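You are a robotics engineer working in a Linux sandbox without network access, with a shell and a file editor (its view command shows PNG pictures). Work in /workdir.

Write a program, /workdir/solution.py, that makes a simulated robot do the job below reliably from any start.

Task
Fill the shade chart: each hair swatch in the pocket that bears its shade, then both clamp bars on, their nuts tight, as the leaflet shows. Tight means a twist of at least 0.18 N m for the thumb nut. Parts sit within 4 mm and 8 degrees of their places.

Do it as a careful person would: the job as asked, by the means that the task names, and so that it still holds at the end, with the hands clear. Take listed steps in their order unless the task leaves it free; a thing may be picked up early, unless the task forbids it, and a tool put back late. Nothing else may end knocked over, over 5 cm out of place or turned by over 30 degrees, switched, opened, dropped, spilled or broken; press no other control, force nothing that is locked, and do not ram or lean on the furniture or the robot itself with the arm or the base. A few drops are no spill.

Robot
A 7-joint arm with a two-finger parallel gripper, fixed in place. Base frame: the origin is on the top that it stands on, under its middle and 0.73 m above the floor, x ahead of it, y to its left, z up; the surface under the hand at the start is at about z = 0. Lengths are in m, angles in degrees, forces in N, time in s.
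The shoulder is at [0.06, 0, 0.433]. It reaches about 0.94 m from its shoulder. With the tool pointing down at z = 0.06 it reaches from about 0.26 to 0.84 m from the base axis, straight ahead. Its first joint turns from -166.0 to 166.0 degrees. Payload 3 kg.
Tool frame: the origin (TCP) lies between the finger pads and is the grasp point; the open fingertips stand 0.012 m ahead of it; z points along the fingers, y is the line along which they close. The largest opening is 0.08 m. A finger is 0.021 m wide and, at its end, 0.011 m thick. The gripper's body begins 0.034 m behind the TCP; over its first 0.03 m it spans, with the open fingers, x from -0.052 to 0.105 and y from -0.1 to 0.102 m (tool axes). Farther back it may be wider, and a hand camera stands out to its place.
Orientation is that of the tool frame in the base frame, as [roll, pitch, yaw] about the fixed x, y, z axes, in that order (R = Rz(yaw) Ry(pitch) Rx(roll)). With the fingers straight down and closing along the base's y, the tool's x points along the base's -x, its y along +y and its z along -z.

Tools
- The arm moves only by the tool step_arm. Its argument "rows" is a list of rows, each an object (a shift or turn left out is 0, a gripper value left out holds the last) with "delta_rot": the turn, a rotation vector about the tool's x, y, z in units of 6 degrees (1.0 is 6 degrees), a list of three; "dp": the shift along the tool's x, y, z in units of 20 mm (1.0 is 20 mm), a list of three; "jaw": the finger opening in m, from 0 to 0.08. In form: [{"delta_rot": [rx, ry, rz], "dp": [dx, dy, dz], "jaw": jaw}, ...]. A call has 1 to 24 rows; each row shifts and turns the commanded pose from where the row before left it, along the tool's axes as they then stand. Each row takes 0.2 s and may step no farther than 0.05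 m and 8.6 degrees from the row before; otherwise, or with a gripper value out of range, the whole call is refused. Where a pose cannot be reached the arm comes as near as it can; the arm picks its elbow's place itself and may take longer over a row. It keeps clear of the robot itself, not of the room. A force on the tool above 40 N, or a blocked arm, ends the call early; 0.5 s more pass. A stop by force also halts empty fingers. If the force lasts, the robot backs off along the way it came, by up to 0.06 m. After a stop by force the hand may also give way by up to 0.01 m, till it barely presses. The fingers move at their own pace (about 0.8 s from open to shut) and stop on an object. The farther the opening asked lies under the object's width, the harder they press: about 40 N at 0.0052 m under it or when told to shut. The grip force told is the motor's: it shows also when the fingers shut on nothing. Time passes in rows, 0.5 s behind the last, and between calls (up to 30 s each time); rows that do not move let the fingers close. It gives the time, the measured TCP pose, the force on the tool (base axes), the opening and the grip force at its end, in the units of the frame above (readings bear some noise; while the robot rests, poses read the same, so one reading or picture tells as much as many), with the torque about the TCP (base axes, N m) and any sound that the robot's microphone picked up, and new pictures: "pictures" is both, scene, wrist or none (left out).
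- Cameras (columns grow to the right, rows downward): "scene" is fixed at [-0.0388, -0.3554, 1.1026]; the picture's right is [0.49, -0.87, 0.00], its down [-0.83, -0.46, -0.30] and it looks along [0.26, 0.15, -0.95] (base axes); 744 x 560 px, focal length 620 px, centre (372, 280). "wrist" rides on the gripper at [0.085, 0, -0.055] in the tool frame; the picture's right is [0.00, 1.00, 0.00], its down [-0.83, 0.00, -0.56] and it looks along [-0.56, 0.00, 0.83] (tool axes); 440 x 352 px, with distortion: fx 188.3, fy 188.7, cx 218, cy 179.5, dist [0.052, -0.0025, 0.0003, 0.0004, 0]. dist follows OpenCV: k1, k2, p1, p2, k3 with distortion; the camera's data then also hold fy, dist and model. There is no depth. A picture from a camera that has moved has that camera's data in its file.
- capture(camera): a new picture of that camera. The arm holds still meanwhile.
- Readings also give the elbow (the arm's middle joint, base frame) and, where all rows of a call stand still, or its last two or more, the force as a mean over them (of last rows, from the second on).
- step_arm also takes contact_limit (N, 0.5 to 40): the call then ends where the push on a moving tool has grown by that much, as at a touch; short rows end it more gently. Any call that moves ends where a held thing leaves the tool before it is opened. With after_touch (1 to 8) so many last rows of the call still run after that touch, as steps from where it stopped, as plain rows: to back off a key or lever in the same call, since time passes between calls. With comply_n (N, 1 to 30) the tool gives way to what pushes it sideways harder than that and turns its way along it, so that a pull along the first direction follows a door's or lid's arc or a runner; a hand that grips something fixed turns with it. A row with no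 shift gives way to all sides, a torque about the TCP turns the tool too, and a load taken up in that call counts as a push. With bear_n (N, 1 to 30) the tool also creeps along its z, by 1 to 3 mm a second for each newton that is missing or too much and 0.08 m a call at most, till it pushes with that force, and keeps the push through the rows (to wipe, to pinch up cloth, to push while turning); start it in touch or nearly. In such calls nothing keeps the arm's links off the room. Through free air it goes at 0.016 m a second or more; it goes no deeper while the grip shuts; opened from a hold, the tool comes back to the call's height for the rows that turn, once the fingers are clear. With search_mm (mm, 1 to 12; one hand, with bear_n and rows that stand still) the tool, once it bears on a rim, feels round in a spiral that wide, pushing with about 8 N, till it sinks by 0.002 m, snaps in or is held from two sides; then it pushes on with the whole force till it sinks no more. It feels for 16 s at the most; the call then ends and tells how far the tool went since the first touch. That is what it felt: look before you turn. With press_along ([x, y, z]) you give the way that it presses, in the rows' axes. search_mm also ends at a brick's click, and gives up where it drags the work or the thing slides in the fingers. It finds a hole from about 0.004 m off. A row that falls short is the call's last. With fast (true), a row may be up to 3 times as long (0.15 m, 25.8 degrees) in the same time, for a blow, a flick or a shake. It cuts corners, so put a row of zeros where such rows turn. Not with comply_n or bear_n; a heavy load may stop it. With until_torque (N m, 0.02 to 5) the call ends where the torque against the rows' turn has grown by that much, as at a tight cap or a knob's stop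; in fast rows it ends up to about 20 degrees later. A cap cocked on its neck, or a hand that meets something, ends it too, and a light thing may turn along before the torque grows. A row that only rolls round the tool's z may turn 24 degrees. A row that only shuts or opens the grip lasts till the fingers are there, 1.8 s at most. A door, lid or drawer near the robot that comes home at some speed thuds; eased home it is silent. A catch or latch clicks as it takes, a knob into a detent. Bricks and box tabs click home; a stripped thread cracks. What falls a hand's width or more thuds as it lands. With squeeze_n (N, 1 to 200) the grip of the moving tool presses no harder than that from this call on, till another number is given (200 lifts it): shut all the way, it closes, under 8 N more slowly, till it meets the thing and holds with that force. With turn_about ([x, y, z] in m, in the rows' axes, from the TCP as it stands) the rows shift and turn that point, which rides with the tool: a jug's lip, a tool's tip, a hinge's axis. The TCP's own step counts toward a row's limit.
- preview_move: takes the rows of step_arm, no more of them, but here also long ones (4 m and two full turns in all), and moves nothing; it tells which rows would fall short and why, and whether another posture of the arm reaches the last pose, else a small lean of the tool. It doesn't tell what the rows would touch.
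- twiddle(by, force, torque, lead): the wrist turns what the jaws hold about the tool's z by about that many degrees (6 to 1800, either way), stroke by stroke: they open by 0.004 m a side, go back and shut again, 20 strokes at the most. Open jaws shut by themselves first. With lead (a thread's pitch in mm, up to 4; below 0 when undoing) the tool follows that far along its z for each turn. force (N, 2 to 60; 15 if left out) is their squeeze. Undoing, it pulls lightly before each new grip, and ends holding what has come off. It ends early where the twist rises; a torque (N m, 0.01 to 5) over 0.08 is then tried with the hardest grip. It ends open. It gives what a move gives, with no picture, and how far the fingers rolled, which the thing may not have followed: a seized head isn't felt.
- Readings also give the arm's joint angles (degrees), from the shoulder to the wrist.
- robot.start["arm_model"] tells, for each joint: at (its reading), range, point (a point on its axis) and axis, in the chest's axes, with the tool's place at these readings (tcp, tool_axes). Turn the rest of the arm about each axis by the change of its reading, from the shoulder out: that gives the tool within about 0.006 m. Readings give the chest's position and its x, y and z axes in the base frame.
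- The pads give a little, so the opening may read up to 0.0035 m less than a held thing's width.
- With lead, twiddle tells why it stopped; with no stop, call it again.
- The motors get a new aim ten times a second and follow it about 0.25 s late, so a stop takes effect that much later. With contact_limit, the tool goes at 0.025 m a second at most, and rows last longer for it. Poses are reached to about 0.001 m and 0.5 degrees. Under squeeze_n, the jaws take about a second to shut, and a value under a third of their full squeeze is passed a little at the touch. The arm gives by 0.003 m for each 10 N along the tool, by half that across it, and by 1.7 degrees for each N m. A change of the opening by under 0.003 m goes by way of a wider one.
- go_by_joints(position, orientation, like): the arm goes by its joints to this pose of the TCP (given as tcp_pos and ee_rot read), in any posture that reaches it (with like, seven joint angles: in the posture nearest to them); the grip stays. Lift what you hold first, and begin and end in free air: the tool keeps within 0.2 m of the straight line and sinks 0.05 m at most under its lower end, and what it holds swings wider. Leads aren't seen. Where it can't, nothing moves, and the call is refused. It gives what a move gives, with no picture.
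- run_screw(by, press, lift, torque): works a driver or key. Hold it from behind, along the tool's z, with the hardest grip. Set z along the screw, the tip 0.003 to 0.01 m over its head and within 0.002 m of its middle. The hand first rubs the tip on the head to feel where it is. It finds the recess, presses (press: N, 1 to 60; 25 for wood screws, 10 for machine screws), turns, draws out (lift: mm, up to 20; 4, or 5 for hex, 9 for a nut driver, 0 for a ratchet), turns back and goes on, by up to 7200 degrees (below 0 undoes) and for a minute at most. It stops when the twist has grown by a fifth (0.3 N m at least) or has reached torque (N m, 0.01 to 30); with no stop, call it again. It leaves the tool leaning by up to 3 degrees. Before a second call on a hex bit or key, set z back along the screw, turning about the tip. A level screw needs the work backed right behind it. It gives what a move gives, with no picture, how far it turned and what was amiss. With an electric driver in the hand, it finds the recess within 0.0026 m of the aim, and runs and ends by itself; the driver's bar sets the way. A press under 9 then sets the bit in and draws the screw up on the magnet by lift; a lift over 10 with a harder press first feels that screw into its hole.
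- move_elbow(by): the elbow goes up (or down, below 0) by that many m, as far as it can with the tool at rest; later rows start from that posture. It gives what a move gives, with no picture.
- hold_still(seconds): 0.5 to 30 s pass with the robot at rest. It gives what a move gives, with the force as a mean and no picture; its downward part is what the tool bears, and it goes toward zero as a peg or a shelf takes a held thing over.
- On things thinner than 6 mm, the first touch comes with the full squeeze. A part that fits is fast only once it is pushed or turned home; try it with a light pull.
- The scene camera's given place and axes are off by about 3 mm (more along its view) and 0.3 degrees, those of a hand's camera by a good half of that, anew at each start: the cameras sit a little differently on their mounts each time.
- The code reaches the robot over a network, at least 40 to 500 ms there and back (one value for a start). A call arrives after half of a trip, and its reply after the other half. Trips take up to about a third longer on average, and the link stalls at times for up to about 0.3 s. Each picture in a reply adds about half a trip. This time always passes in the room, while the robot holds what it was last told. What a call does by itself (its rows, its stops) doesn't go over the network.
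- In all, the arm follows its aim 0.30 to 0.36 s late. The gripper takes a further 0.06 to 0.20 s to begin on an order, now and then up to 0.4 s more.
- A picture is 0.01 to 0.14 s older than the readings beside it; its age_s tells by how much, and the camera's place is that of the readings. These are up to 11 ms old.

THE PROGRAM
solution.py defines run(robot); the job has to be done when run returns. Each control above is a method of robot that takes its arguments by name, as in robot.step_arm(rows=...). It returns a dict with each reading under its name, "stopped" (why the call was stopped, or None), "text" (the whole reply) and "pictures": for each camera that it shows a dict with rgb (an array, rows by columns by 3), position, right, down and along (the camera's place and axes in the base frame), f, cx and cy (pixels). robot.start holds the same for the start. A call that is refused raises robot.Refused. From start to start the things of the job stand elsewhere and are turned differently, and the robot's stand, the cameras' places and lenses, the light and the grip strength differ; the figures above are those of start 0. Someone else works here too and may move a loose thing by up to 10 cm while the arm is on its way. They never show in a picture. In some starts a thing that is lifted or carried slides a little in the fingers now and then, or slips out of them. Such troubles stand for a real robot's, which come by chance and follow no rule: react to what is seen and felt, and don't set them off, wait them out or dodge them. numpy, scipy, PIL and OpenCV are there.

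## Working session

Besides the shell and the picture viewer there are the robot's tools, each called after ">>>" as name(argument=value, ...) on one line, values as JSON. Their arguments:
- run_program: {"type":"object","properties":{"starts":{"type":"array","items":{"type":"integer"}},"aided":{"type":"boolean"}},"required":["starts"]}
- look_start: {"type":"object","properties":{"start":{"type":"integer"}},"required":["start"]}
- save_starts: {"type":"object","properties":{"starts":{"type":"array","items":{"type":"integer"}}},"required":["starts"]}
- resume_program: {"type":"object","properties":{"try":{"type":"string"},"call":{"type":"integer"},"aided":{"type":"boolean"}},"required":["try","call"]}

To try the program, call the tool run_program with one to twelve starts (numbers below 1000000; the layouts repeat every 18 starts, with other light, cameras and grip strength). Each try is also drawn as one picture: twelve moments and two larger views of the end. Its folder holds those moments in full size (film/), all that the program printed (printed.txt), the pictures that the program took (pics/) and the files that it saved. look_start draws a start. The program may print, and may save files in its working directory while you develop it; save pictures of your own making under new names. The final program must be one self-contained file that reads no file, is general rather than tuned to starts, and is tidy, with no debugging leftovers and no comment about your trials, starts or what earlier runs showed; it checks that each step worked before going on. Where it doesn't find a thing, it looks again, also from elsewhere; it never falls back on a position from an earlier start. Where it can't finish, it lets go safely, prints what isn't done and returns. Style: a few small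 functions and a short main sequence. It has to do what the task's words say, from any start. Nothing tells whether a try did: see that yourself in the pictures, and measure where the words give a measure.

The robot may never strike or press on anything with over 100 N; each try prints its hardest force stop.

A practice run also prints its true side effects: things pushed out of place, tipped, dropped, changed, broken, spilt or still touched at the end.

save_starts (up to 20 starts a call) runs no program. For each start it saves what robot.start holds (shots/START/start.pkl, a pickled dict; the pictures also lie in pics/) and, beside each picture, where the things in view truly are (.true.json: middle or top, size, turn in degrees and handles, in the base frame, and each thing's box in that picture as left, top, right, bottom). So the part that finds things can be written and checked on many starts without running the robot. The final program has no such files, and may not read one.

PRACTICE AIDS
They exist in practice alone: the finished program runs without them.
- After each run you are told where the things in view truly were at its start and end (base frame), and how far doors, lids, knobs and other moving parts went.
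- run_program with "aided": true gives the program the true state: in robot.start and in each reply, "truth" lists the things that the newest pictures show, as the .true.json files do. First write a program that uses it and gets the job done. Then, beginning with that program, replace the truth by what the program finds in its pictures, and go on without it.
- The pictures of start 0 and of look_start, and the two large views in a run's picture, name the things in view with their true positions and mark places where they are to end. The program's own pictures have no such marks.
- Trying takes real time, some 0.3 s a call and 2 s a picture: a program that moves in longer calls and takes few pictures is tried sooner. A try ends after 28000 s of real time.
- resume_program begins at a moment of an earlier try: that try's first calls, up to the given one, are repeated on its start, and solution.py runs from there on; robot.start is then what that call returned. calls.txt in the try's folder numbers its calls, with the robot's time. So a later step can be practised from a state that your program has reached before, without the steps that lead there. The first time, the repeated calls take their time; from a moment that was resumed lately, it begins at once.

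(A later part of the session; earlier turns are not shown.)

```bash
cd /workdir; ls dev dev/src runs | head -100; wc dev/src/*.py; cat dev/src/a_model.py
```

```text
dev:
base.py
build.sh
c1.py
c2.py
cal.py
cal0.pkl
cal2.py
charts.pkl
dbg.py
final.py
geo.py
lg.py
m0.png
m1.png
m2.png
mont.py
o.png
ov.py
ov2.py
ov3.py
parts.pkl
s1.png
s2.png
s3.png
shades.pkl
show.py
sol.py
src
t1.py
t2.py
t3.py
t4.py
t5.py
t6.py
tr.py
v1.py
v2.py
v3.py
v4.py
v5.py
v6.py
x1.py
x2.py
x3.py
x4.py
x5.py
z0.png

dev/src:
a_model.py
b_vision.py
c_motion.py
d_bench.py
e_job.py

runs:
002_start9
003_start0
004_start0
005_start0
006_start0
007_start0
007_start1
007_start2
007_start3
007_start4
007_start5
007_start6
007_start7
007_start8
008_start10
008_start11
008_start12
008_start13
008_start14
008_start15
008_start16
008_start17
008_start9
009_start0
009_start12
009_start15
009_start16
009_start17
009_start2
009_start3
009_start8
009_start9
010_start16
010_start8
011_start0
012_start0
012_start1
012_start4
013_start4
014_start0
014_start4
015_start0
015_start1
  145   774  5360 dev/src/a_model.py
  362  2363 18045 dev/src/b_vision.py
  138   760  6203 dev/src/c_motion.py
  144   895  7529 dev/src/d_bench.py
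  228  1351 11371 dev/src/e_job.py
 1017  6143 48508 total
"""Fills the hair shade chart: twelve swatches, two clamp bars, two thumb nuts.

Poses are 4 x 4 matrices in the base frame, lengths are in m and angles in degrees. A part's own
frame stands on its underside: in the middle of a swatch's tag with the loop along -x, in the
middle of a bar with x along it, on the axis of a nut. The chart's frame stands on the table
between its two rows, with x away from the robot.
"""
import itertools
from dataclasses import dataclass

import cv2
import numpy as np
from scipy.ndimage import gaussian_filter1d, map_coordinates, maximum_filter
from scipy.optimize import least_squares, linear_sum_assignment
from scipy.spatial import Delaunay
from scipy.spatial.transform import Rotation

MM = 0.001


# ---------------------------------------------------------------- poses and boxes

def level(x=0., y=0., z=0., heading=0.):
    """The pose of something that lies level."""
    pose = np.eye(4)
    pose[:3, :3] = Rotation.from_euler('z', heading, degrees=True).as_matrix()
    pose[:3, 3] = x, y, z
    return pose


def twist(shift=(0, 0, 0), turn=(0, 0, 0)):
    """The pose made by a shift and a rotation vector."""
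    pose = level(*shift)
    pose[:3, :3] = Rotation.from_rotvec(turn, degrees=True).as_matrix()
    return pose


def hand_pose(x, y, z, heading, lean=0.):
    """Fingers down, the camera looking along the heading, the wrist leaning that way too."""
    return level(x, y, z, heading) @ twist(turn=(0, 180 + lean, 0))


def raised(pose, height):
    return level(z=height) @ pose


def heading_of(pose):
    """The heading of a level pose or of a hand pose."""
    return np.degrees(np.arctan2(-pose[0, 1], pose[1, 1]))


def turn_of(pose):
    return Rotation.from_matrix(pose[:3, :3]).as_rotvec(degrees=True)


def between(first, second):
    """The second pose in the frame of the first."""
    return np.linalg.inv(first) @ second


def apart(first, second):
    return np.linalg.norm(first[:2, 3] - second[:2, 3])


def wrapped(angle):
    return (angle + 180) % 360 - 180


def placed(pose, points):
    return np.asarray(points) @ pose[:3, :3].T + pose[:3, 3]


def lattice(xs, ys, zs):
    """All points with these coordinates in mm."""
    return np.stack(np.meshgrid(xs, ys, zs, indexing='ij'), -1).reshape(-1, 3) * MM


def boxes(*spans):
    """Boxes from (x0, x1, y0, y1, z0, z1) in mm, each as the map of the unit cube onto it."""
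    ends = np.reshape(spans, (-1, 3, 2)) * MM
    return np.array([level(*e.mean(1)) @ np.diag([*np.ptp(e, axis=1) / 2, 1]) for e in ends])


def corners(box):
    return placed(box, list(itertools.product((-1, 1), repeat=3)))


def clearance(first, second):
    """The least gap between two sets of boxes, by separating axes; below 0 they overlap."""
    first, second = first.reshape(-1, 4, 4), second.reshape(-1, 4, 4)
    radius = [np.linalg.norm(b[:, :3, :3], axis=(1, 2)) for b in (first, second)]
    offset = first[:, None, :3, 3] - second[None, :, :3, 3]
    i, j = np.nonzero(np.linalg.norm(offset, axis=2) < radius[0][:, None] + radius[1] + 0.05)
    if not len(i):
        return 0.05
    a, b = first[i, :3, :3].swapaxes(1, 2), second[j, :3, :3].swapaxes(1, 2)
    axes = np.concatenate([a, b, np.cross(a[:, :, None], b[:, None]).reshape(-1, 9, 3)], 1)
    axes /= np.linalg.norm(axes, axis=2, keepdims=True) + 1e-15
    reach = np.abs(axes @ np.concatenate([a, b], 1).swapaxes(1, 2)).sum(2)
    gaps = np.abs(axes @ offset[i, j, :, None])[..., 0] - reach
    return np.where(reach > 1e-4, gaps, -1).max(1).min()


# ---------------------------------------------------------------- the things of the job

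ROWS = (52.5, -52.5)
POCKETS = [(x, y) for x in ROWS for y in (114, 76, 38, -38, -76, -114)]
PINS = (143.5, -143.5)
BOARD = (-128.6, 109.8, -164, 164, 0, 10)
CHART = boxes(BOARD, (-21, 1, -185, 185, 0, 5),
              *[(x - 10, x + 10, -127, 127, 10, 16) for x in ROWS],
              *[(x - 6.5, x + 6.5, y - 6.5, y + 6.5, 10, 29) for x in ROWS for y in (0, *PINS)],
              *[(x - 3, x + 3, y - 3, y + 3, 29, 43 if y else 53) for x in ROWS for y in (0, *PINS)])
LEAFLET = np.concatenate([level(side * 0.097) @ twist(turn=(0, -side * 20, 0))
                          @ boxes((-3, 3, -210, 210, 0, 283)) for side in (-1, 1)])
SHAPES = {'swatch': boxes((-7, 7, -9, 9, 0, 18), (-25, -7, -7, 7, 0, 13), (-63, -25, -13, 13, 0, 14)),
          'bar': boxes((-153, 153, -8, 8, 0, 12)),
          'nut': boxes((-13, 13, -13, 13, 0, 18))}

SHOULDER = np.array([0.06, 0., 0.433])
STAND = boxes((-200, 145, -130, 220, 70, 100), (-100, 135, -95, 95, 100, 500),
              (-200, -120, 90, 170, 100, 1100))
HAND = np.concatenate([boxes((-24, 24, -102, 102, -60, -35), (-34, 34, -102, 102, -160, -60),
                             (-55, 55, -55, 55, -300, -105), (30, 85, -7, 7, -105, -62)),
                       twist((0.085, 0, -0.055), (0, -34, 0)) @ boxes((-13, 13, -13, 13, -25, 1))])


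def fingers(opening):
    inner = opening / MM / 2
    return boxes(*[(-10.5, 10.5, *sorted((side * inner, side * (inner + thick))), *reach)
                   for side in (-1, 1) for thick, reach in ((13, (-4, 12)), (25, (-34, -4)))])


@dataclass(eq=False)
class Part:
    kind: str
    pose: np.ndarray
    score: float = 0.
    colour: np.ndarray = None
    name: str = ''

    def boxes(self):
        return self.pose @ SHAPES[self.kind]
```

```bash
cd /workdir; cat dev/src/b_vision.py
```

```text
# ---------------------------------------------------------------- pictures

WHITE, PINK = np.float32([-0.15, -0.08]), np.float32([-0.8, -0.43])


def tool_pose(reply):
    pose = level(*reply['tcp_pos'])
    pose[:3, :3] = Rotation.from_euler('xyz', reply['ee_rot'], degrees=True).as_matrix()
    return pose


def ramp(values, low, high):
    return np.clip((values - low) / (high - low), 0, 1)


class View:
    """A picture of the hand camera. Colours are (log brightness, log green/red, log green/blue)."""

    def __init__(self, reply, mount):
        self.lens = lens = reply['pictures']['wrist']
        self.tool = tool_pose(reply)
        self.nominal = level(*lens['position'])
        self.nominal[:3, :3] = Rotation.from_matrix(
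            np.column_stack([lens['right'], lens['down'], lens['along']])).as_matrix()
        self.mount = mount
        self.rgb = lens['rgb'].astype(np.float32)
        log = np.log(cv2.GaussianBlur(self.rgb, (0, 0), 0.6) + 4)
        self.colour = np.dstack([log.mean(2), log[..., 1] - log[..., 0], log[..., 1] - log[..., 2]])
        self.free = 1 - self.cover(self.tool @ fingers(reply['finger_gap']), 3)
        self.free[-20:] = 0

    def pixels(self, points):
        """Columns and rows of points of the room; those behind the camera land far outside."""
        x, y, z = np.moveaxis(placed(np.linalg.inv(self.nominal @ self.mount), points), -1, 0)
        z = np.maximum(z, 0.4 * np.hypot(x, y) + 1e-6)
        x, y = x / z, y / z
        k1, k2, p1, p2, k3 = self.lens['dist']
        r = x * x + y * y
        radial = 1 + r * (k1 + r * (k2 + r * k3))
        x, y = (x * radial + 2 * p1 * x * y + p2 * (r + 2 * x * x),
                y * radial + 2 * p2 * x * y + p1 * (r + 2 * y * y))
        return np.stack([self.lens['cx'] + self.lens['f'] * x, self.lens['cy'] + self.lens['fy'] * y], -1)

    def sample(self, image, points):
        """The image's values at a table (rows, columns, 3) of points; 0 outside the picture."""
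        return cv2.remap(image, self.pixels(points).astype(np.float32), None, cv2.INTER_LINEAR)

    def cover(self, solids, margin=0):
        """The mask of the pixels that these boxes cover, grown by a margin in pixels."""
        mask = np.zeros(self.rgb.shape[:2], np.uint8)
        steps = np.linspace(-1, 1, 9) / MM
        for box in solids:
            hull = cv2.convexHull(self.pixels(placed(box, lattice(steps, steps, steps))).round().astype(np.int32))
            cv2.fillConvexPoly(mask, hull, 1)
        return cv2.dilate(mask, np.ones((2 * margin + 1,) * 2, np.uint8)).astype(np.float32)

    def against(self, tint):
        """The colours relative to those of the surface of this tint around each pixel."""
        tinted = self.colour - np.float32([0, *tint])
        tinted[(self.rgb.max(2) > 245) & (self.rgb.min(2) > 150), 1:] = WHITE
        weight = (np.linalg.norm(tinted[..., 1:], axis=2) < 0.05) * self.free

        def spread(image):
            return cv2.GaussianBlur(image, (0, 0), 9) + 0.02 * cv2.blur(image, (121, 121)) + 1e-4 * image.mean()
        tinted[..., 0] -= spread(weight * tinted[..., 0]) / (spread(weight) + 1e-12)
        return tinted


def ground(frame, xs, ys, z):
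    """A table of points on a level plane; xs and ys are in m."""
    return placed(frame, np.dstack([*np.meshgrid(xs, ys, indexing='ij'), np.full((len(xs), len(ys)), z)]))


def mosaic(views, images, points):
    """The images laid onto the points, each trusted most right below its camera, and where any shows."""
    total, weights = 0, 1e-12
    for view, image in zip(views, images):
        ray = points - view.nominal[:3, 3]
        weight = (view.sample(view.free, points) > 0.99) * (ray[..., 2] ** 2 / (ray ** 2).sum(2)) ** 4
        total, weights = total + weight * view.sample(image, points), weights + weight
    return (total / weights).astype(np.float32), weights > 1e-4


def table_tint(views):
    """The commonest tint around the robot."""
    points = ground(level(), np.arange(0, 0.6, 0.005), np.arange(-0.5, 0.5, 0.005), 0)
    maps = [mosaic(views, [view.colour[..., k].copy() for view in views], points) for k in (1, 2)]
    tints = np.column_stack([image[seen] for image, seen in maps])
    tint = np.median(tints, 0)
    for width in (0.1, 0.05, 0.03):
        tint = np.median(tints[np.linalg.norm(tints - tint, axis=1) < width], 0)
    return tint


def tint_gap(colour, tint):
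    return np.linalg.norm(colour[..., 1:] - np.float32(tint), axis=-1)


def off_table(colour):
    return ramp(tint_gap(colour, 0), 0.05, 0.13)


def whiteness(colour):
    return ramp(colour[..., 0], 0.05, 0.35) * ramp(tint_gap(colour, WHITE), 0.2, 0.1) * off_table(colour)


def pinkness(colour):
    return ramp(tint_gap(colour, PINK), 0.6, 0.25)


def darkness(colour):
    return ramp(colour[..., 0], -0.3, -0.65) * ramp(tint_gap(colour, WHITE), 0.35, 0.2) * ramp(tint_gap(colour, 0), 0.03, 0.09)


def match_level(views, images, template, size, z, headings, centre, reach, cell):
    """Yields (score, pose) of the best place for each heading of a template(x, y) on a plane."""
    xs, ys = (np.arange(-s, s + cell / 2, cell) for s in size)
    pattern = template(*np.meshgrid(xs / MM, ys / MM, indexing='ij')).astype(np.float32)
    span = np.arange(-reach - max(size), reach + max(size), cell)
    image, _ = mosaic(views, images, ground(level(*centre), span, span, z))
    for heading in headings:
        turn = cv2.getRotationMatrix2D((-span[0] / cell,) * 2, -heading, 1)
        scores = cv2.matchTemplate(cv2.warpAffine(image, turn, image.shape), pattern, cv2.TM_CCORR)
        i, j = np.unravel_index(scores.argmax(), scores.shape)
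        yield scores[i, j] / pattern[pattern > 0].sum(), level(*centre, 0, heading) @ level(span[i] + size[0], span[j] + size[1])


# ---------------------------------------------------------------- fitting models to edges

def find_edges(view, image, points, tangents, brighter, span, least):
    """Looks across each model edge for the steepest rise of the image toward its brighter side.

    Gives the points whose edge was found, the pixels found and the edges' normals in the picture.
    """
    pixel = view.pixels(points)
    along, across = (view.pixels(points + 1e-4 * way) - pixel for way in (tangents, brighter))
    normal = along[:, ::-1] * (1, -1) / (np.linalg.norm(along, axis=1, keepdims=True) + 1e-12)
    scale = (normal * across).sum(1, keepdims=True) / 1e-4
    normal *= np.sign(scale)
    steps = np.arange(-16, 16.1, 0.25)
    line = pixel[:, None] + steps[:, None] * normal[:, None]
    where = [line[..., 1], line[..., 0]]
    rise = gaussian_filter1d(map_coordinates(image, where, order=1, mode='nearest'), 2.5, order=1) * 4
    rise[(np.abs(steps) > np.maximum(1.5, span * np.abs(scale))) | (map_coordinates(view.free, where, order=1) < 0.99)] = 0
    best = rise.argmax(1).clip(1, len(steps) - 2)
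    left, peak, right = (rise[np.arange(len(best)), best + k] for k in (-1, 0, 1))
    found = (peak > least) & (left > 0) & (right > 0)
    offset = steps[best] + 0.125 * (left - right) / np.minimum(left - 2 * peak + right, -1e-9)
    return found, (pixel + offset[:, None] * normal)[found], normal[found]


def chart_edges():
    """Points on the outlines of the board and of its colour patches, with the way to the white side."""
    x0, x1, y0, y1, _, z = BOARD
    edges = [(lattice([x0], np.linspace(y0 + 4, y1 - 4, 20), [z]), (1, 0, 0)),
             (lattice([x1], np.linspace(y0 + 4, y1 - 4, 20), [z]), (-1, 0, 0))]
    edges += [(lattice([-110, -100, -90, -80, 15, 25, 75, 85, 95, 105], [y], [z]), (0, -np.sign(y), 0)) for y in (y0, y1)]
    for x, y in POCKETS:
        edges.append((lattice([x + 24], y + np.linspace(-11, 11, 5), [z]), (1, 0, 0)))
        edges += [(lattice([x + 18, x + 21], [y + 15 * side], [z]), (0, side, 0)) for side in (-1, 1)]
    return (np.concatenate([points for points, _ in edges]),
            np.concatenate([np.tile(way, (len(points), 1)) for points, way in edges]))


def fit_chart(views, chart, spans, stiffness):
    """Refines the chart's pose and the camera's seat on its mount; gives both and the share of edges that fit."""
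    points, white = chart_edges()
    mount = views[0].mount

    def poses(x):
        return chart @ level(x[0] * MM, x[1] * MM, 0, x[2]), mount @ twist(x[3:6] * MM, x[6:])

    def misfit(x):
        pose, seat = poses(x)
        errors = []
        for view, (found, pixel, normal) in zip(views, seen):
            view.mount = seat
            errors.append(((view.pixels(placed(pose, points[found])) - pixel) * normal).sum(1))
        return np.concatenate(errors + [stiffness * x[3:6] / 2, stiffness * x[6:] / 0.2])

    x = np.zeros(9)
    for span in spans:
        pose = poses(x)[0]
        way = white @ pose[:3, :3].T
        seen = [find_edges(view, view.rgb.min(2), placed(pose, points), np.cross(way, (0, 0, 1)), way, span, 6)
                for view in views]
        x = least_squares(misfit, x, loss='cauchy', f_scale=0.3).x
    errors = np.abs(misfit(x)[:-6])
    return *poses(x), (errors < 0.5).sum() / max(len(errors), 100)


def find_chart(views, tint):
    """The rough pose of the white board with its two dark rows, and how well it matches."""
    def template(x, y):
        board = (x > BOARD[0]) & (x < BOARD[1]) & (y > BOARD[2]) & (y < BOARD[3])
        dark = np.any([(np.abs(x - px - 8) < 16) & (np.abs(y - py) < 15) for px, py in POCKETS], axis=0)
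        return np.where(board, np.where(dark, -1., 1.), -2.)
    images = [whiteness(view.against(tint)) for view in views]
    return max(match_level(views, images, template, (0.148, 0.184), 0.01, range(-90, 91, 2), (0.3, 0), 0.3, 0.004),
               key=lambda match: match[0])


def pocket_shades(views, chart, tint):
    """The colour of the patch at each pocket, relative to the white board beside it."""
    shades = []
    for x, y in POCKETS:
        patch = placed(chart, lattice([x + 19, x + 20.5], np.linspace(y - 9, y + 9, 5), [10]))[None]
        board = placed(chart, lattice([x + 42, x - 25], np.linspace(y - 9, y + 9, 5), [10]))[None]
        readings = [np.median(view.sample(view.colour, patch)[0], 0) - np.median(view.sample(view.colour, board)[0], 0)
                    for view in views if min(view.sample(view.free, p).min() for p in (patch, board)) > 0.99]
        shades.append(np.median(readings, 0))
    return np.array(shades)


def find_leaflet(views, tint, chart):
    """The pose of the leaflet, from the line on which its front stands behind the chart."""
    def template(x, y):
        return np.where((x > 0) & (np.abs(y) < 210), 1., -1.)
    images = [off_table(view.against(tint)) for view in views]
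    headings = heading_of(chart) + np.arange(-30, 31, 2)
    _, foot = max(match_level(views, images, template, (0.016, 0.232), 0, headings, (chart @ level(0.2))[:2, 3], 0.1, 0.004),
                  key=lambda match: match[0])
    return foot @ level(0.097)


# ---------------------------------------------------------------- finding the loose parts

def mirrored(half, z):
    return np.array([(x, side * y, z) for x, y in half for side in (-1, 1)]) * MM


def ring(radius, z, count=12):
    angles = np.arange(count) * 2 * np.pi / count
    return np.column_stack([radius * np.cos(angles), radius * np.sin(angles), np.full(count, z)]) * MM


LOOP = mirrored([(-20, 4), (-26, 5.5), (-32, 7), (-38, 8.3), (-44, 9), (-50, 8.3), (-55, 6), (-58, 2)], 9)
BY_LOOP = mirrored([(-17, 11), (-25, 14), (-33, 16.5), (-42, 18), (-51, 17.5), (-59, 14.5), (-65, 9), (-68, 3), (-44, 0)], 8)
TAG = lattice([-5.5, 0, 5.5], [-7.5, -4, 0, 4, 7.5], [18])
BY_TAG = np.concatenate([lattice([9], [-7, 0, 7], [18]), lattice([-4, 4], [-12, 12], [17])])


def spread_out(places, points):
    """The points of a model at each of several places (x, y, heading)."""
    cos, sin = np.cos(np.radians(places[:, 2:])), np.sin(np.radians(places[:, 2:]))
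    return np.dstack([places[:, :1] + cos * points[:, 0] - sin * points[:, 1],
                      places[:, 1:2] + sin * points[:, 0] + cos * points[:, 1], 0 * cos + points[:, 2]])


def climb(score, place, steps):
    """Moves a place (x, y, heading) uphill on a score, in ever finer steps."""
    moves = np.array(list(itertools.product((0, -1, 1, -2, 2), repeat=3))) * steps
    for scale in (1, 1, 0.5, 0.25, 0.1):
        scores = score(place + scale * moves)
        place = place + scale * moves[scores.argmax()]
    return scores.max(), place


def spots(view, image, z, size):
    """The places on a level plane where the image has a bright spot of about this size."""
    span = np.arange(-1.5, 1.5, 0.006) * view.nominal[2, 3]
    points = ground(level(*view.nominal[:2, 3]), span, span, z)
    plan, blur = view.sample(image, points), size / 3 / (span[1] - span[0])
    plan = cv2.GaussianBlur(plan, (0, 0), blur) - cv2.GaussianBlur(plan, (0, 0), 3 * blur)
    return points[(plan == maximum_filter(plan, 9)) & (plan > 0.26)][:, :2]


def steepness(view, pose):
    """1 for a thing right below the camera, less for one that is seen at a slant."""
    ray = view.nominal[:3, 3] - pose[:3, 3]
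    return ray[2] / np.linalg.norm(ray)


def find_swatches(view, colour, hair, white):
    """Swatches: a loop where the hair image is high, at a tag where the white image is."""
    def score(places):
        loop, by_loop, tag, by_tag = (view.sample(image, spread_out(places, points)).mean(1) for image, points in
                                      ((hair, LOOP), (hair, BY_LOOP), (white, TAG), (white, BY_TAG)))
        return np.maximum(loop - 0.7 * by_loop, 0) * np.sqrt(np.maximum(tag - 0.4 * by_tag, 0))

    found, headings = [], np.arange(0, 360, 6)
    for image, z, size, lever in ((white, 0.016, 0.016, 0), (hair, 0.009, 0.03, 0.042)):
        for x, y in spots(view, image, z, size):
            places = np.column_stack([x + lever * np.cos(np.radians(headings)), y + lever * np.sin(np.radians(headings)), headings])
            scores = score(places)
            if scores.max() > 0.15:
                best, (x, y, heading) = climb(score, places[scores.argmax()], (0.0015, 0.0015, 2.5))
                pose = level(x, y, 0, heading)
                if best > 0.45 and view.sample(view.free, placed(pose, [*BY_TAG, *BY_LOOP])[None]).mean() > 0.85:
                    shade = np.median(view.sample(colour, placed(pose, LOOP)[None])[0], 0)
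                    found.append(Part('swatch', pose, best * steepness(view, pose), shade))
    return found


def find_nuts(view, dark):
    inside = np.concatenate([ring(5, 18), ring(10, 18), ring(10, 9)])

    def score(places):
        return (view.sample(dark, spread_out(places, inside)).mean(1)
                - view.sample(dark, spread_out(places, around)).mean(1))

    found = []
    for x, y in spots(view, dark, 0.012, 0.024):
        toward = view.nominal[:2, 3] - (x, y)
        around = ring(17, 0, 24)
        around[:, 2] = np.where(around[:, :2] @ toward > 0, 0, 0.018)
        best, (x, y, _) = climb(score, np.array([x, y, 0]), (0.0015, 0.0015, 0))
        pose = level(x, y)
        if best > 0.65 and view.sample(view.free, placed(pose, around)[None]).min() > 0.99:
            found.append(Part('nut', pose, best * steepness(view, pose)))
    return found


def find_bars(views, images, centre, reach):
    """The long pink strips within reach of a centre, the best first."""
    def template(x, y):
        return np.where((np.abs(x) < 153) & (np.abs(y) < 8), 1., np.where(np.abs(x) < 153, -0.3, -2.))
    matches = match_level(views, images, template, (0.162, 0.018), 0.01, np.arange(-90, 90, 1.5), centre, reach, 0.003)
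    score, pose = max(matches, key=lambda match: match[0])
    if score < 0.5:
        return []
    bar = Part('bar', pose, score)
    return [bar] + find_bars(views, [image * (1 - view.cover(bar.boxes(), 3)) for view, image in zip(views, images)], centre, reach)


def distinct(parts):
    """The first of each group of sightings that lie on one another."""
    kept = []
    for part in parts:
        if all(clearance(part.boxes(), other.boxes()) > -0.007 for other in kept):
            kept.append(part)
    return kept


def slide(view, colour, kind, pose, reach):
    """How far along its x a part lies from the pose, by the tag's or nut's far edge or the bar's hole; else None."""
    if kind == 'swatch':
        image, inside, outside = -colour[..., 1], *(lattice([x], np.linspace(-6, 6, 25), [18]) for x in (6.5, 8.1))
    elif kind == 'nut':
        image, inside, outside = -colour[..., 0], *(np.roll(ring(radius, 18, 72), 6, 0)[:13] for radius in (12.3, 13.7))
    else:
        image, inside, outside = -colour[..., 0], *(ring(radius, 12, 24) for radius in (2.4, 4.3))
    shifts = np.arange(-reach, reach, 0.0001)
    places = np.column_stack([pose[:2, 3] + shifts[:, None] * pose[:2, 0], np.full(len(shifts), heading_of(pose))])
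    inside, outside = (spread_out(places, points + (0, 0, pose[2, 3])) for points in (inside, outside))
    step = gaussian_filter1d((view.sample(image, inside) - view.sample(image, outside)).mean(1), 3)
    step *= view.sample(view.free, outside).mean(1) > 0.5
    note('step', kind, step.max())  #DBG
    return shifts[step.argmax()] if step.max() > 0.04 and 0 < step.argmax() < len(shifts) - 1 else None


def refit_bar(view, tint, bar):
    """The bar as a close view shows it, by its sides and its middle hole; None if these don't show."""
    colour, along = view.against(tint), np.linspace(-80, 80, 21)
    pink = pinkness(colour) * view.free

    def sides(places):
        return (view.sample(pink, spread_out(places, lattice(along, [-6.5, 6.5], [12]))).mean(1)
                - view.sample(pink, spread_out(places, lattice(along, [-10, 10], [11]))).mean(1))
    score, (x, y, heading) = climb(sides, np.array([*bar.pose[:2, 3], heading_of(bar.pose)]), (0.002, 0.002, 1))
    shift = slide(view, view.colour, 'bar', level(x, y, 0, heading), 0.025) if score > 0.35 else None
    return None if shift is None else Part('bar', level(x, y, 0, heading) @ level(shift), score)
```

```bash
cd /workdir; cat dev/src/c_motion.py dev/src/d_bench.py
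```

```text
# ---------------------------------------------------------------- moving

PLENTY = 0.006


class Setback(Exception):
    """A step did not come off; the text says what was seen or felt."""


def polar(pose, roll=45.):
    """A hand pose as (azimuth, radius, height, roll, lean), its roll within half a turn of the one given."""
    x, y = pose[:2, 3] - SHOULDER[:2]
    azimuth, heading = np.degrees(np.arctan2(y, x)), heading_of(pose)
    forward, _, up = level(heading=-heading)[:3, :3] @ pose[:3, 2]
    return np.array([azimuth, np.hypot(x, y), pose[2, 3], roll + wrapped(heading - azimuth - roll),
                     np.degrees(np.arctan2(-forward, -up))])


def from_polar(azimuth, radius, z, roll, lean):
    x, y = SHOULDER[:2] + radius * np.array([np.cos(np.radians(azimuth)), np.sin(np.radians(azimuth))])
    return hand_pose(x, y, z, azimuth + roll, lean)


def sweep(stations):
    """The poses of a move round the shoulder through polar stations, easing in and out."""
    stations = np.array(stations)
    legs = np.diff(stations, axis=0)
    arc = np.radians(legs[:, 0]) * np.maximum(stations[1:, 1], stations[:-1, 1])
    rows = np.maximum(np.linalg.norm([arc, legs[:, 1], legs[:, 2]], axis=0) / 0.04,
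                      np.hypot(legs[:, 0] + legs[:, 3], legs[:, 4]) / 8) + 1e-6
    marks = np.r_[0, np.cumsum(rows)]
    pace = np.r_[0.5, np.ones(max(0, int(np.ceil(marks[-1] - 1.1)))), 0.5, 0.1]
    times = np.cumsum(pace) / pace.sum() * marks[-1]
    return [from_polar(*(np.interp(t, marks, column) for column in stations.T)) for t in times]


def line(start, goal, stride):
    """The poses of a straight move."""
    step = between(start, goal)
    count = int(max(np.linalg.norm(step[:3, 3]) / stride, np.linalg.norm(turn_of(step)) / 8) + 1 - 1e-6)
    return [start @ twist(step[:3, 3] * k / count, turn_of(step) * k / count) for k in range(1, count + 1)] or [goal]


class Arm:
    """Keeps track of the commanded pose, so that moves can be given as poses in the base frame."""

    def __init__(self, robot):
        self.robot = robot
        self.take(robot.start)

    def take(self, reply, aim=None):
        self.reply, self.pose, self.gap = reply, tool_pose(reply), reply['finger_gap']
        self.aim = self.pose if aim is None else aim

    def rows(self, poses):
        steps = [between(first, second) for first, second in zip([self.aim, *poses], poses)]
        return [{'dp': (step[:3, 3] / 0.02).tolist(), 'delta_rot': (turn_of(step) / 6).tolist()} for step in steps]

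    def follow(self, poses, jaw=None, picture=False, **options):
        """Runs through the poses; tells whether the hand got to the last one."""
        for first in range(0, len(poses), 24):
            part = poses[first:first + 24]
            rows = self.rows(part)
            if jaw is not None:
                rows[0]['jaw'] = float(jaw)
            if picture and first + 24 >= len(poses):
                options['pictures'] = 'wrist'
            reply = self.robot.step_arm(rows=rows, **options)
            error = between(part[-1], tool_pose(reply))
            arrived = not (reply['stopped'] or any('out of reach' in key for key in reply)
                           or np.linalg.norm(error[:3, 3]) > 0.012 or np.linalg.norm(turn_of(error)) > 4)
            self.take(reply, part[-1] if arrived else None)
            if not arrived:
                return False
        return True

    def reaches(self, poses):
        """Whether the arm could run through the poses."""
        stride = len(poses) // 23 + 1
        reply = self.robot.preview_move(rows=self.rows(poses[::-stride][::-1]))
        return 'every row is in reach' in reply['text']

    def station(self):
        return polar(self.aim, -self.reply['joint angles'][6])

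    def grip(self, opening, picture=False):
        self.follow([self.aim] * 2, opening, picture)

    def trim(self, goal):
        """Shifts the hand till it reads the goal's place; the small error of its turn stays."""
        for _ in range(3):
            error = goal[:3, 3] - self.pose[:3, 3]
            if np.linalg.norm(error * (1, 1, 0.3)) < 0.0004:
                break
            self.follow([level(*error) @ self.aim] * 2)
        self.aim = level(*goal[:3, 3] - self.aim[:3, 3]) @ self.aim

    def lower(self, depth, force, stride=0.002):
        """Goes straight down by a depth or till it meets this force; tells whether it went all the way."""
        return self.follow(line(self.aim, raised(self.aim, -depth), stride), contact_limit=force)

    def feel_in(self, width, force):
        """Feels round on a rim, in a spiral this wide in mm, till the held part sinks in."""
        self.take(self.robot.step_arm(rows=[{}] * 4, bear_n=force, search_mm=width, press_along=(-self.aim[2, :3]).tolist()))


def routes(start, goal):
    """Ways between two polar stations: the direct one, then by ever higher arcs round the robot."""
    yield sweep([start, goal])
    for z, radius, share in itertools.product((0.1, 0.16, 0.24, 0.33), (0.33, 0.27, 0.4), (0.25, 0.)):
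        first, second = start + share * (goal - start), goal + share * (start - goal)
        first[1:3] = second[1:3] = radius, z
        yield sweep([start, first, second, goal])


def exits(pose, rise):
    """Ways up from a low pose, each as its three legs: up, outward from under the stand's plate, up again."""
    yield line(pose, raised(pose, rise), 0.02), [], []
    for out, lift, heading in itertools.product((0.03, 0.06, 0.1), (0.024, 0.012), (heading_of(pose), polar(pose)[0], 0)):
        first = raised(pose, min(lift, rise))
        second = level(*level(heading=heading)[:3, 0] * out) @ first
        yield line(pose, first, 0.012) + [first], line(first, second, 0.012) + [second], line(second, raised(second, rise - min(lift, rise)), 0.02)


def roomiest(options, slack, what):
    """The first option with plenty of slack, else the one with the most."""
    best, most = None, 0
    for option in options:
        found = slack(option)
        if found > most:
            best, most = option, found
        if most >= PLENTY:
            break
    if best is None:
        raise Setback(f'there is no room {what}')
    return best


# ---------------------------------------------------------------- the bench

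OPEN_AIR = 0.07
NOTHING = np.zeros((0, 4, 4))
LOOP_TO_PATCH = np.array([0.3, -0.12, -0.07])


def solids(parts):
    return np.concatenate([NOTHING, *(part.boxes() for part in parts)])


def shade_gap(colour, shade):
    return np.linalg.norm((colour - shade - LOOP_TO_PATCH) * (0.4, 1, 1))


class Bench:
    """The arm, and what is known of the things around it."""

    def __init__(self, robot):
        self.arm = Arm(robot)
        self.mount, self.tint, self.table = np.eye(4), None, None
        self.board = self.leaflet = NOTHING
        self.loose, self.empty, self.filled = [], [], []
        self.held = None

    def low_things(self, but=None):
        return np.concatenate([self.board, solids(part for part in self.loose + self.filled if part is not but)])

    def slack(self, poses, opening, load=NOTHING, passing=False):
        """The least room to spare at these hand poses; below 0 the hand cannot be there."""
        hand, low, least = np.concatenate([HAND, fingers(opening)]), self.low_things(), PLENTY
        for pose in poses:
            x, y, z = placed(np.linalg.inv(pose), SHOULDER)
            whole = pose @ np.concatenate([hand, load])
            least = min(least, np.hypot(np.hypot(x, y) - 0.088, z + 0.207) - 0.216,
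                        (153 - abs(polar(pose)[3] - 45)) * MM,
                        clearance(whole, STAND) - 0.009, clearance(whole, self.leaflet) - 0.015,
                        clearance(whole if passing else pose @ HAND, low) - 0.002)
            if least < 0:
                break
        return least

    def load(self):
        return NOTHING if self.held is None else self.held.boxes()

    def way_out(self, pose, opening, load):
        """The poses from a low pose up into the open."""
        rise = OPEN_AIR - min(corners(box)[:, 2].min() for box in pose @ np.concatenate([fingers(opening), load]))
        if rise < 0.006:
            return [pose]
        here = self.slack([pose], opening, load)

        def slack(legs):
            up, out, on = legs
            return min(self.slack(up, opening, load) + PLENTY - here + 0.001, self.slack(out, opening, load, True) + 0.003,
                       self.slack(up[-1:] if not on else on, opening, load))
        return [pose, *itertools.chain(*roomiest(exits(pose, rise), slack, 'to come and go'))]

    def go(self, goal, opening=None, picture=False):
        """Takes the hand up into the open, across and down to the goal; it opens on the way."""
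        arm, load = self.arm, self.load()
        gap = arm.gap if opening is None else opening
        out, down = self.way_out(arm.aim, arm.gap, load)[1:], self.way_out(goal, gap, load)[::-1]
        start = polar(out[-1] if out else arm.aim, arm.station()[3])
        paths = (route + [down[0], *down[1:], goal] for route in routes(start, polar(down[0])))

        def slack(path):
            room = self.slack(path[:-len(down) - 1], gap, load, True) + 0.002
            return room if room > 0 and arm.reaches(out + path) else -1
        path = roomiest(paths, slack, 'to get there')
        note('go', len(out), len(path), polar(goal).round(3))  #DBG
        if opening is None:
            path, out = out + path, []
        if not (arm.follow(out) and arm.follow(path, opening, picture)):
            raise Setback(f'the arm did not get there: {arm.reply["stopped"]}')

    def view(self):
        return View(self.arm.reply, self.mount)

    def look(self, pose):
        self.go(pose, picture=True)
        return self.view()

    def look_around(self):
        """Pictures of the whole table, from an arc above everything on it."""
        azimuths = np.linspace(-80, 80, 6) * (1 if self.arm.station()[0] < 0 else -1)
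        return [self.look(from_polar(azimuth, 0.42, 0.31, 0, 25)) for azimuth in azimuths]

    def sightings(self, views, bars=None):
        """The loose parts in the views; the bars are searched for unless they are given."""
        fixed = np.concatenate([self.board, self.leaflet, STAND, solids(self.filled)])
        colours = [view.against(self.tint) for view in views]
        masks = [view.free * (1 - view.cover(fixed, 1)) for view in views]
        if bars is None:
            bars = find_bars(views, [pinkness(colour) * mask for colour, mask in zip(colours, masks)], (0.3, 0), 0.4)
        swatches, nuts = [], []
        for view, colour, mask in zip(views, colours, masks):
            mask, white = mask * (1 - view.cover(solids(bars))), whiteness(colour)
            swatches += find_swatches(view, colour, off_table(colour) * (1 - white) * mask, white * mask)
            nuts += find_nuts(view, darkness(colour) * mask)
        return bars + distinct([part for parts in (swatches, nuts) for part in sorted(parts, key=lambda part: -part.score)
                                if part.score > 0.42])

    def study(self):
        """Finds the chart, its shades, the leaflet and the loose parts, and calibrates the camera on the chart."""
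        station = self.arm.station()
        self.arm.follow(sweep([station, [*station[:2], max(station[2], 0.31), *station[3:]]]), 0)
        views = self.look_around()
        self.tint = table_tint(views)
        score, chart = find_chart(views, self.tint)
        if score < 0.3:
            raise Setback('the chart is not to be seen')
        chart, self.mount, _ = fit_chart(views, chart, (0.006, 0.004, 0.002), 1)
        self.board, self.leaflet = chart @ CHART, find_leaflet(views, self.tint, chart) @ LEAFLET
        close = [self.look(chart @ hand_pose(*where)) for where in (
            (0.06, 0, 0.17, 0, 20), (0, 0.08, 0.1, 90, 15), (0, -0.08, 0.1, -90, 15),
            (0.05, -0.07, 0.085, 0, 15), (0.05, 0.07, 0.085, 0, 15), (-0.02, 0, 0.09, 0, 15))]
        chart, self.mount, share = fit_chart(views + close, chart, (0.004, 0.003, 0.002, 0.0015), 0.3)
        note('chart', chart[:2, 3], heading_of(chart), share)  #DBG
        if share < 0.6:
            raise Setback('the outline of the chart does not fit the pictures')
        self.board, self.loose = chart @ CHART, []
        self.loose = self.sightings(views)
        self.table = Delaunay([chart[:2, 3], *(placed(part.pose, lattice([-30, 30], [-30, 30], [0]))[k, :2]
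                                              for part in self.loose for k in range(4))])
        self.empty = [Part('swatch', chart @ level(x * MM, y * MM, 0.01), colour=shade, name=f'swatch {k + 1}')
                      for k, ((x, y), shade) in enumerate(zip(POCKETS, pocket_shades(views + close, chart, self.tint)))]
        self.empty += [Part(kind, chart @ level(x * MM, 0, z, 90), name=f'{row} {kind}')
                       for kind, z in (('bar', 0.029), ('nut', 0.041)) for x, row in zip(ROWS, ('far', 'near'))]

    def part_for(self, seat):
        """The loose part that belongs in a seat, or None."""
        parts = [part for part in self.loose if part.kind == seat.kind]
        if seat.kind != 'swatch' or not parts:
            return min(parts, key=lambda part: apart(part.pose, seat.pose), default=None)
        seats = [other for other in self.empty if other.kind == 'swatch']
        gaps = np.array([[shade_gap(part.colour, other.colour) for other in seats] for part in parts])
        for i, j in zip(*linear_sum_assignment(np.minimum(gaps, 0.6) ** 2)):
            if seats[j] is seat and gaps[i, j] < 0.5:
                note('shade', gaps[i].round(2))  #DBG
                return parts[i]
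        return None
```

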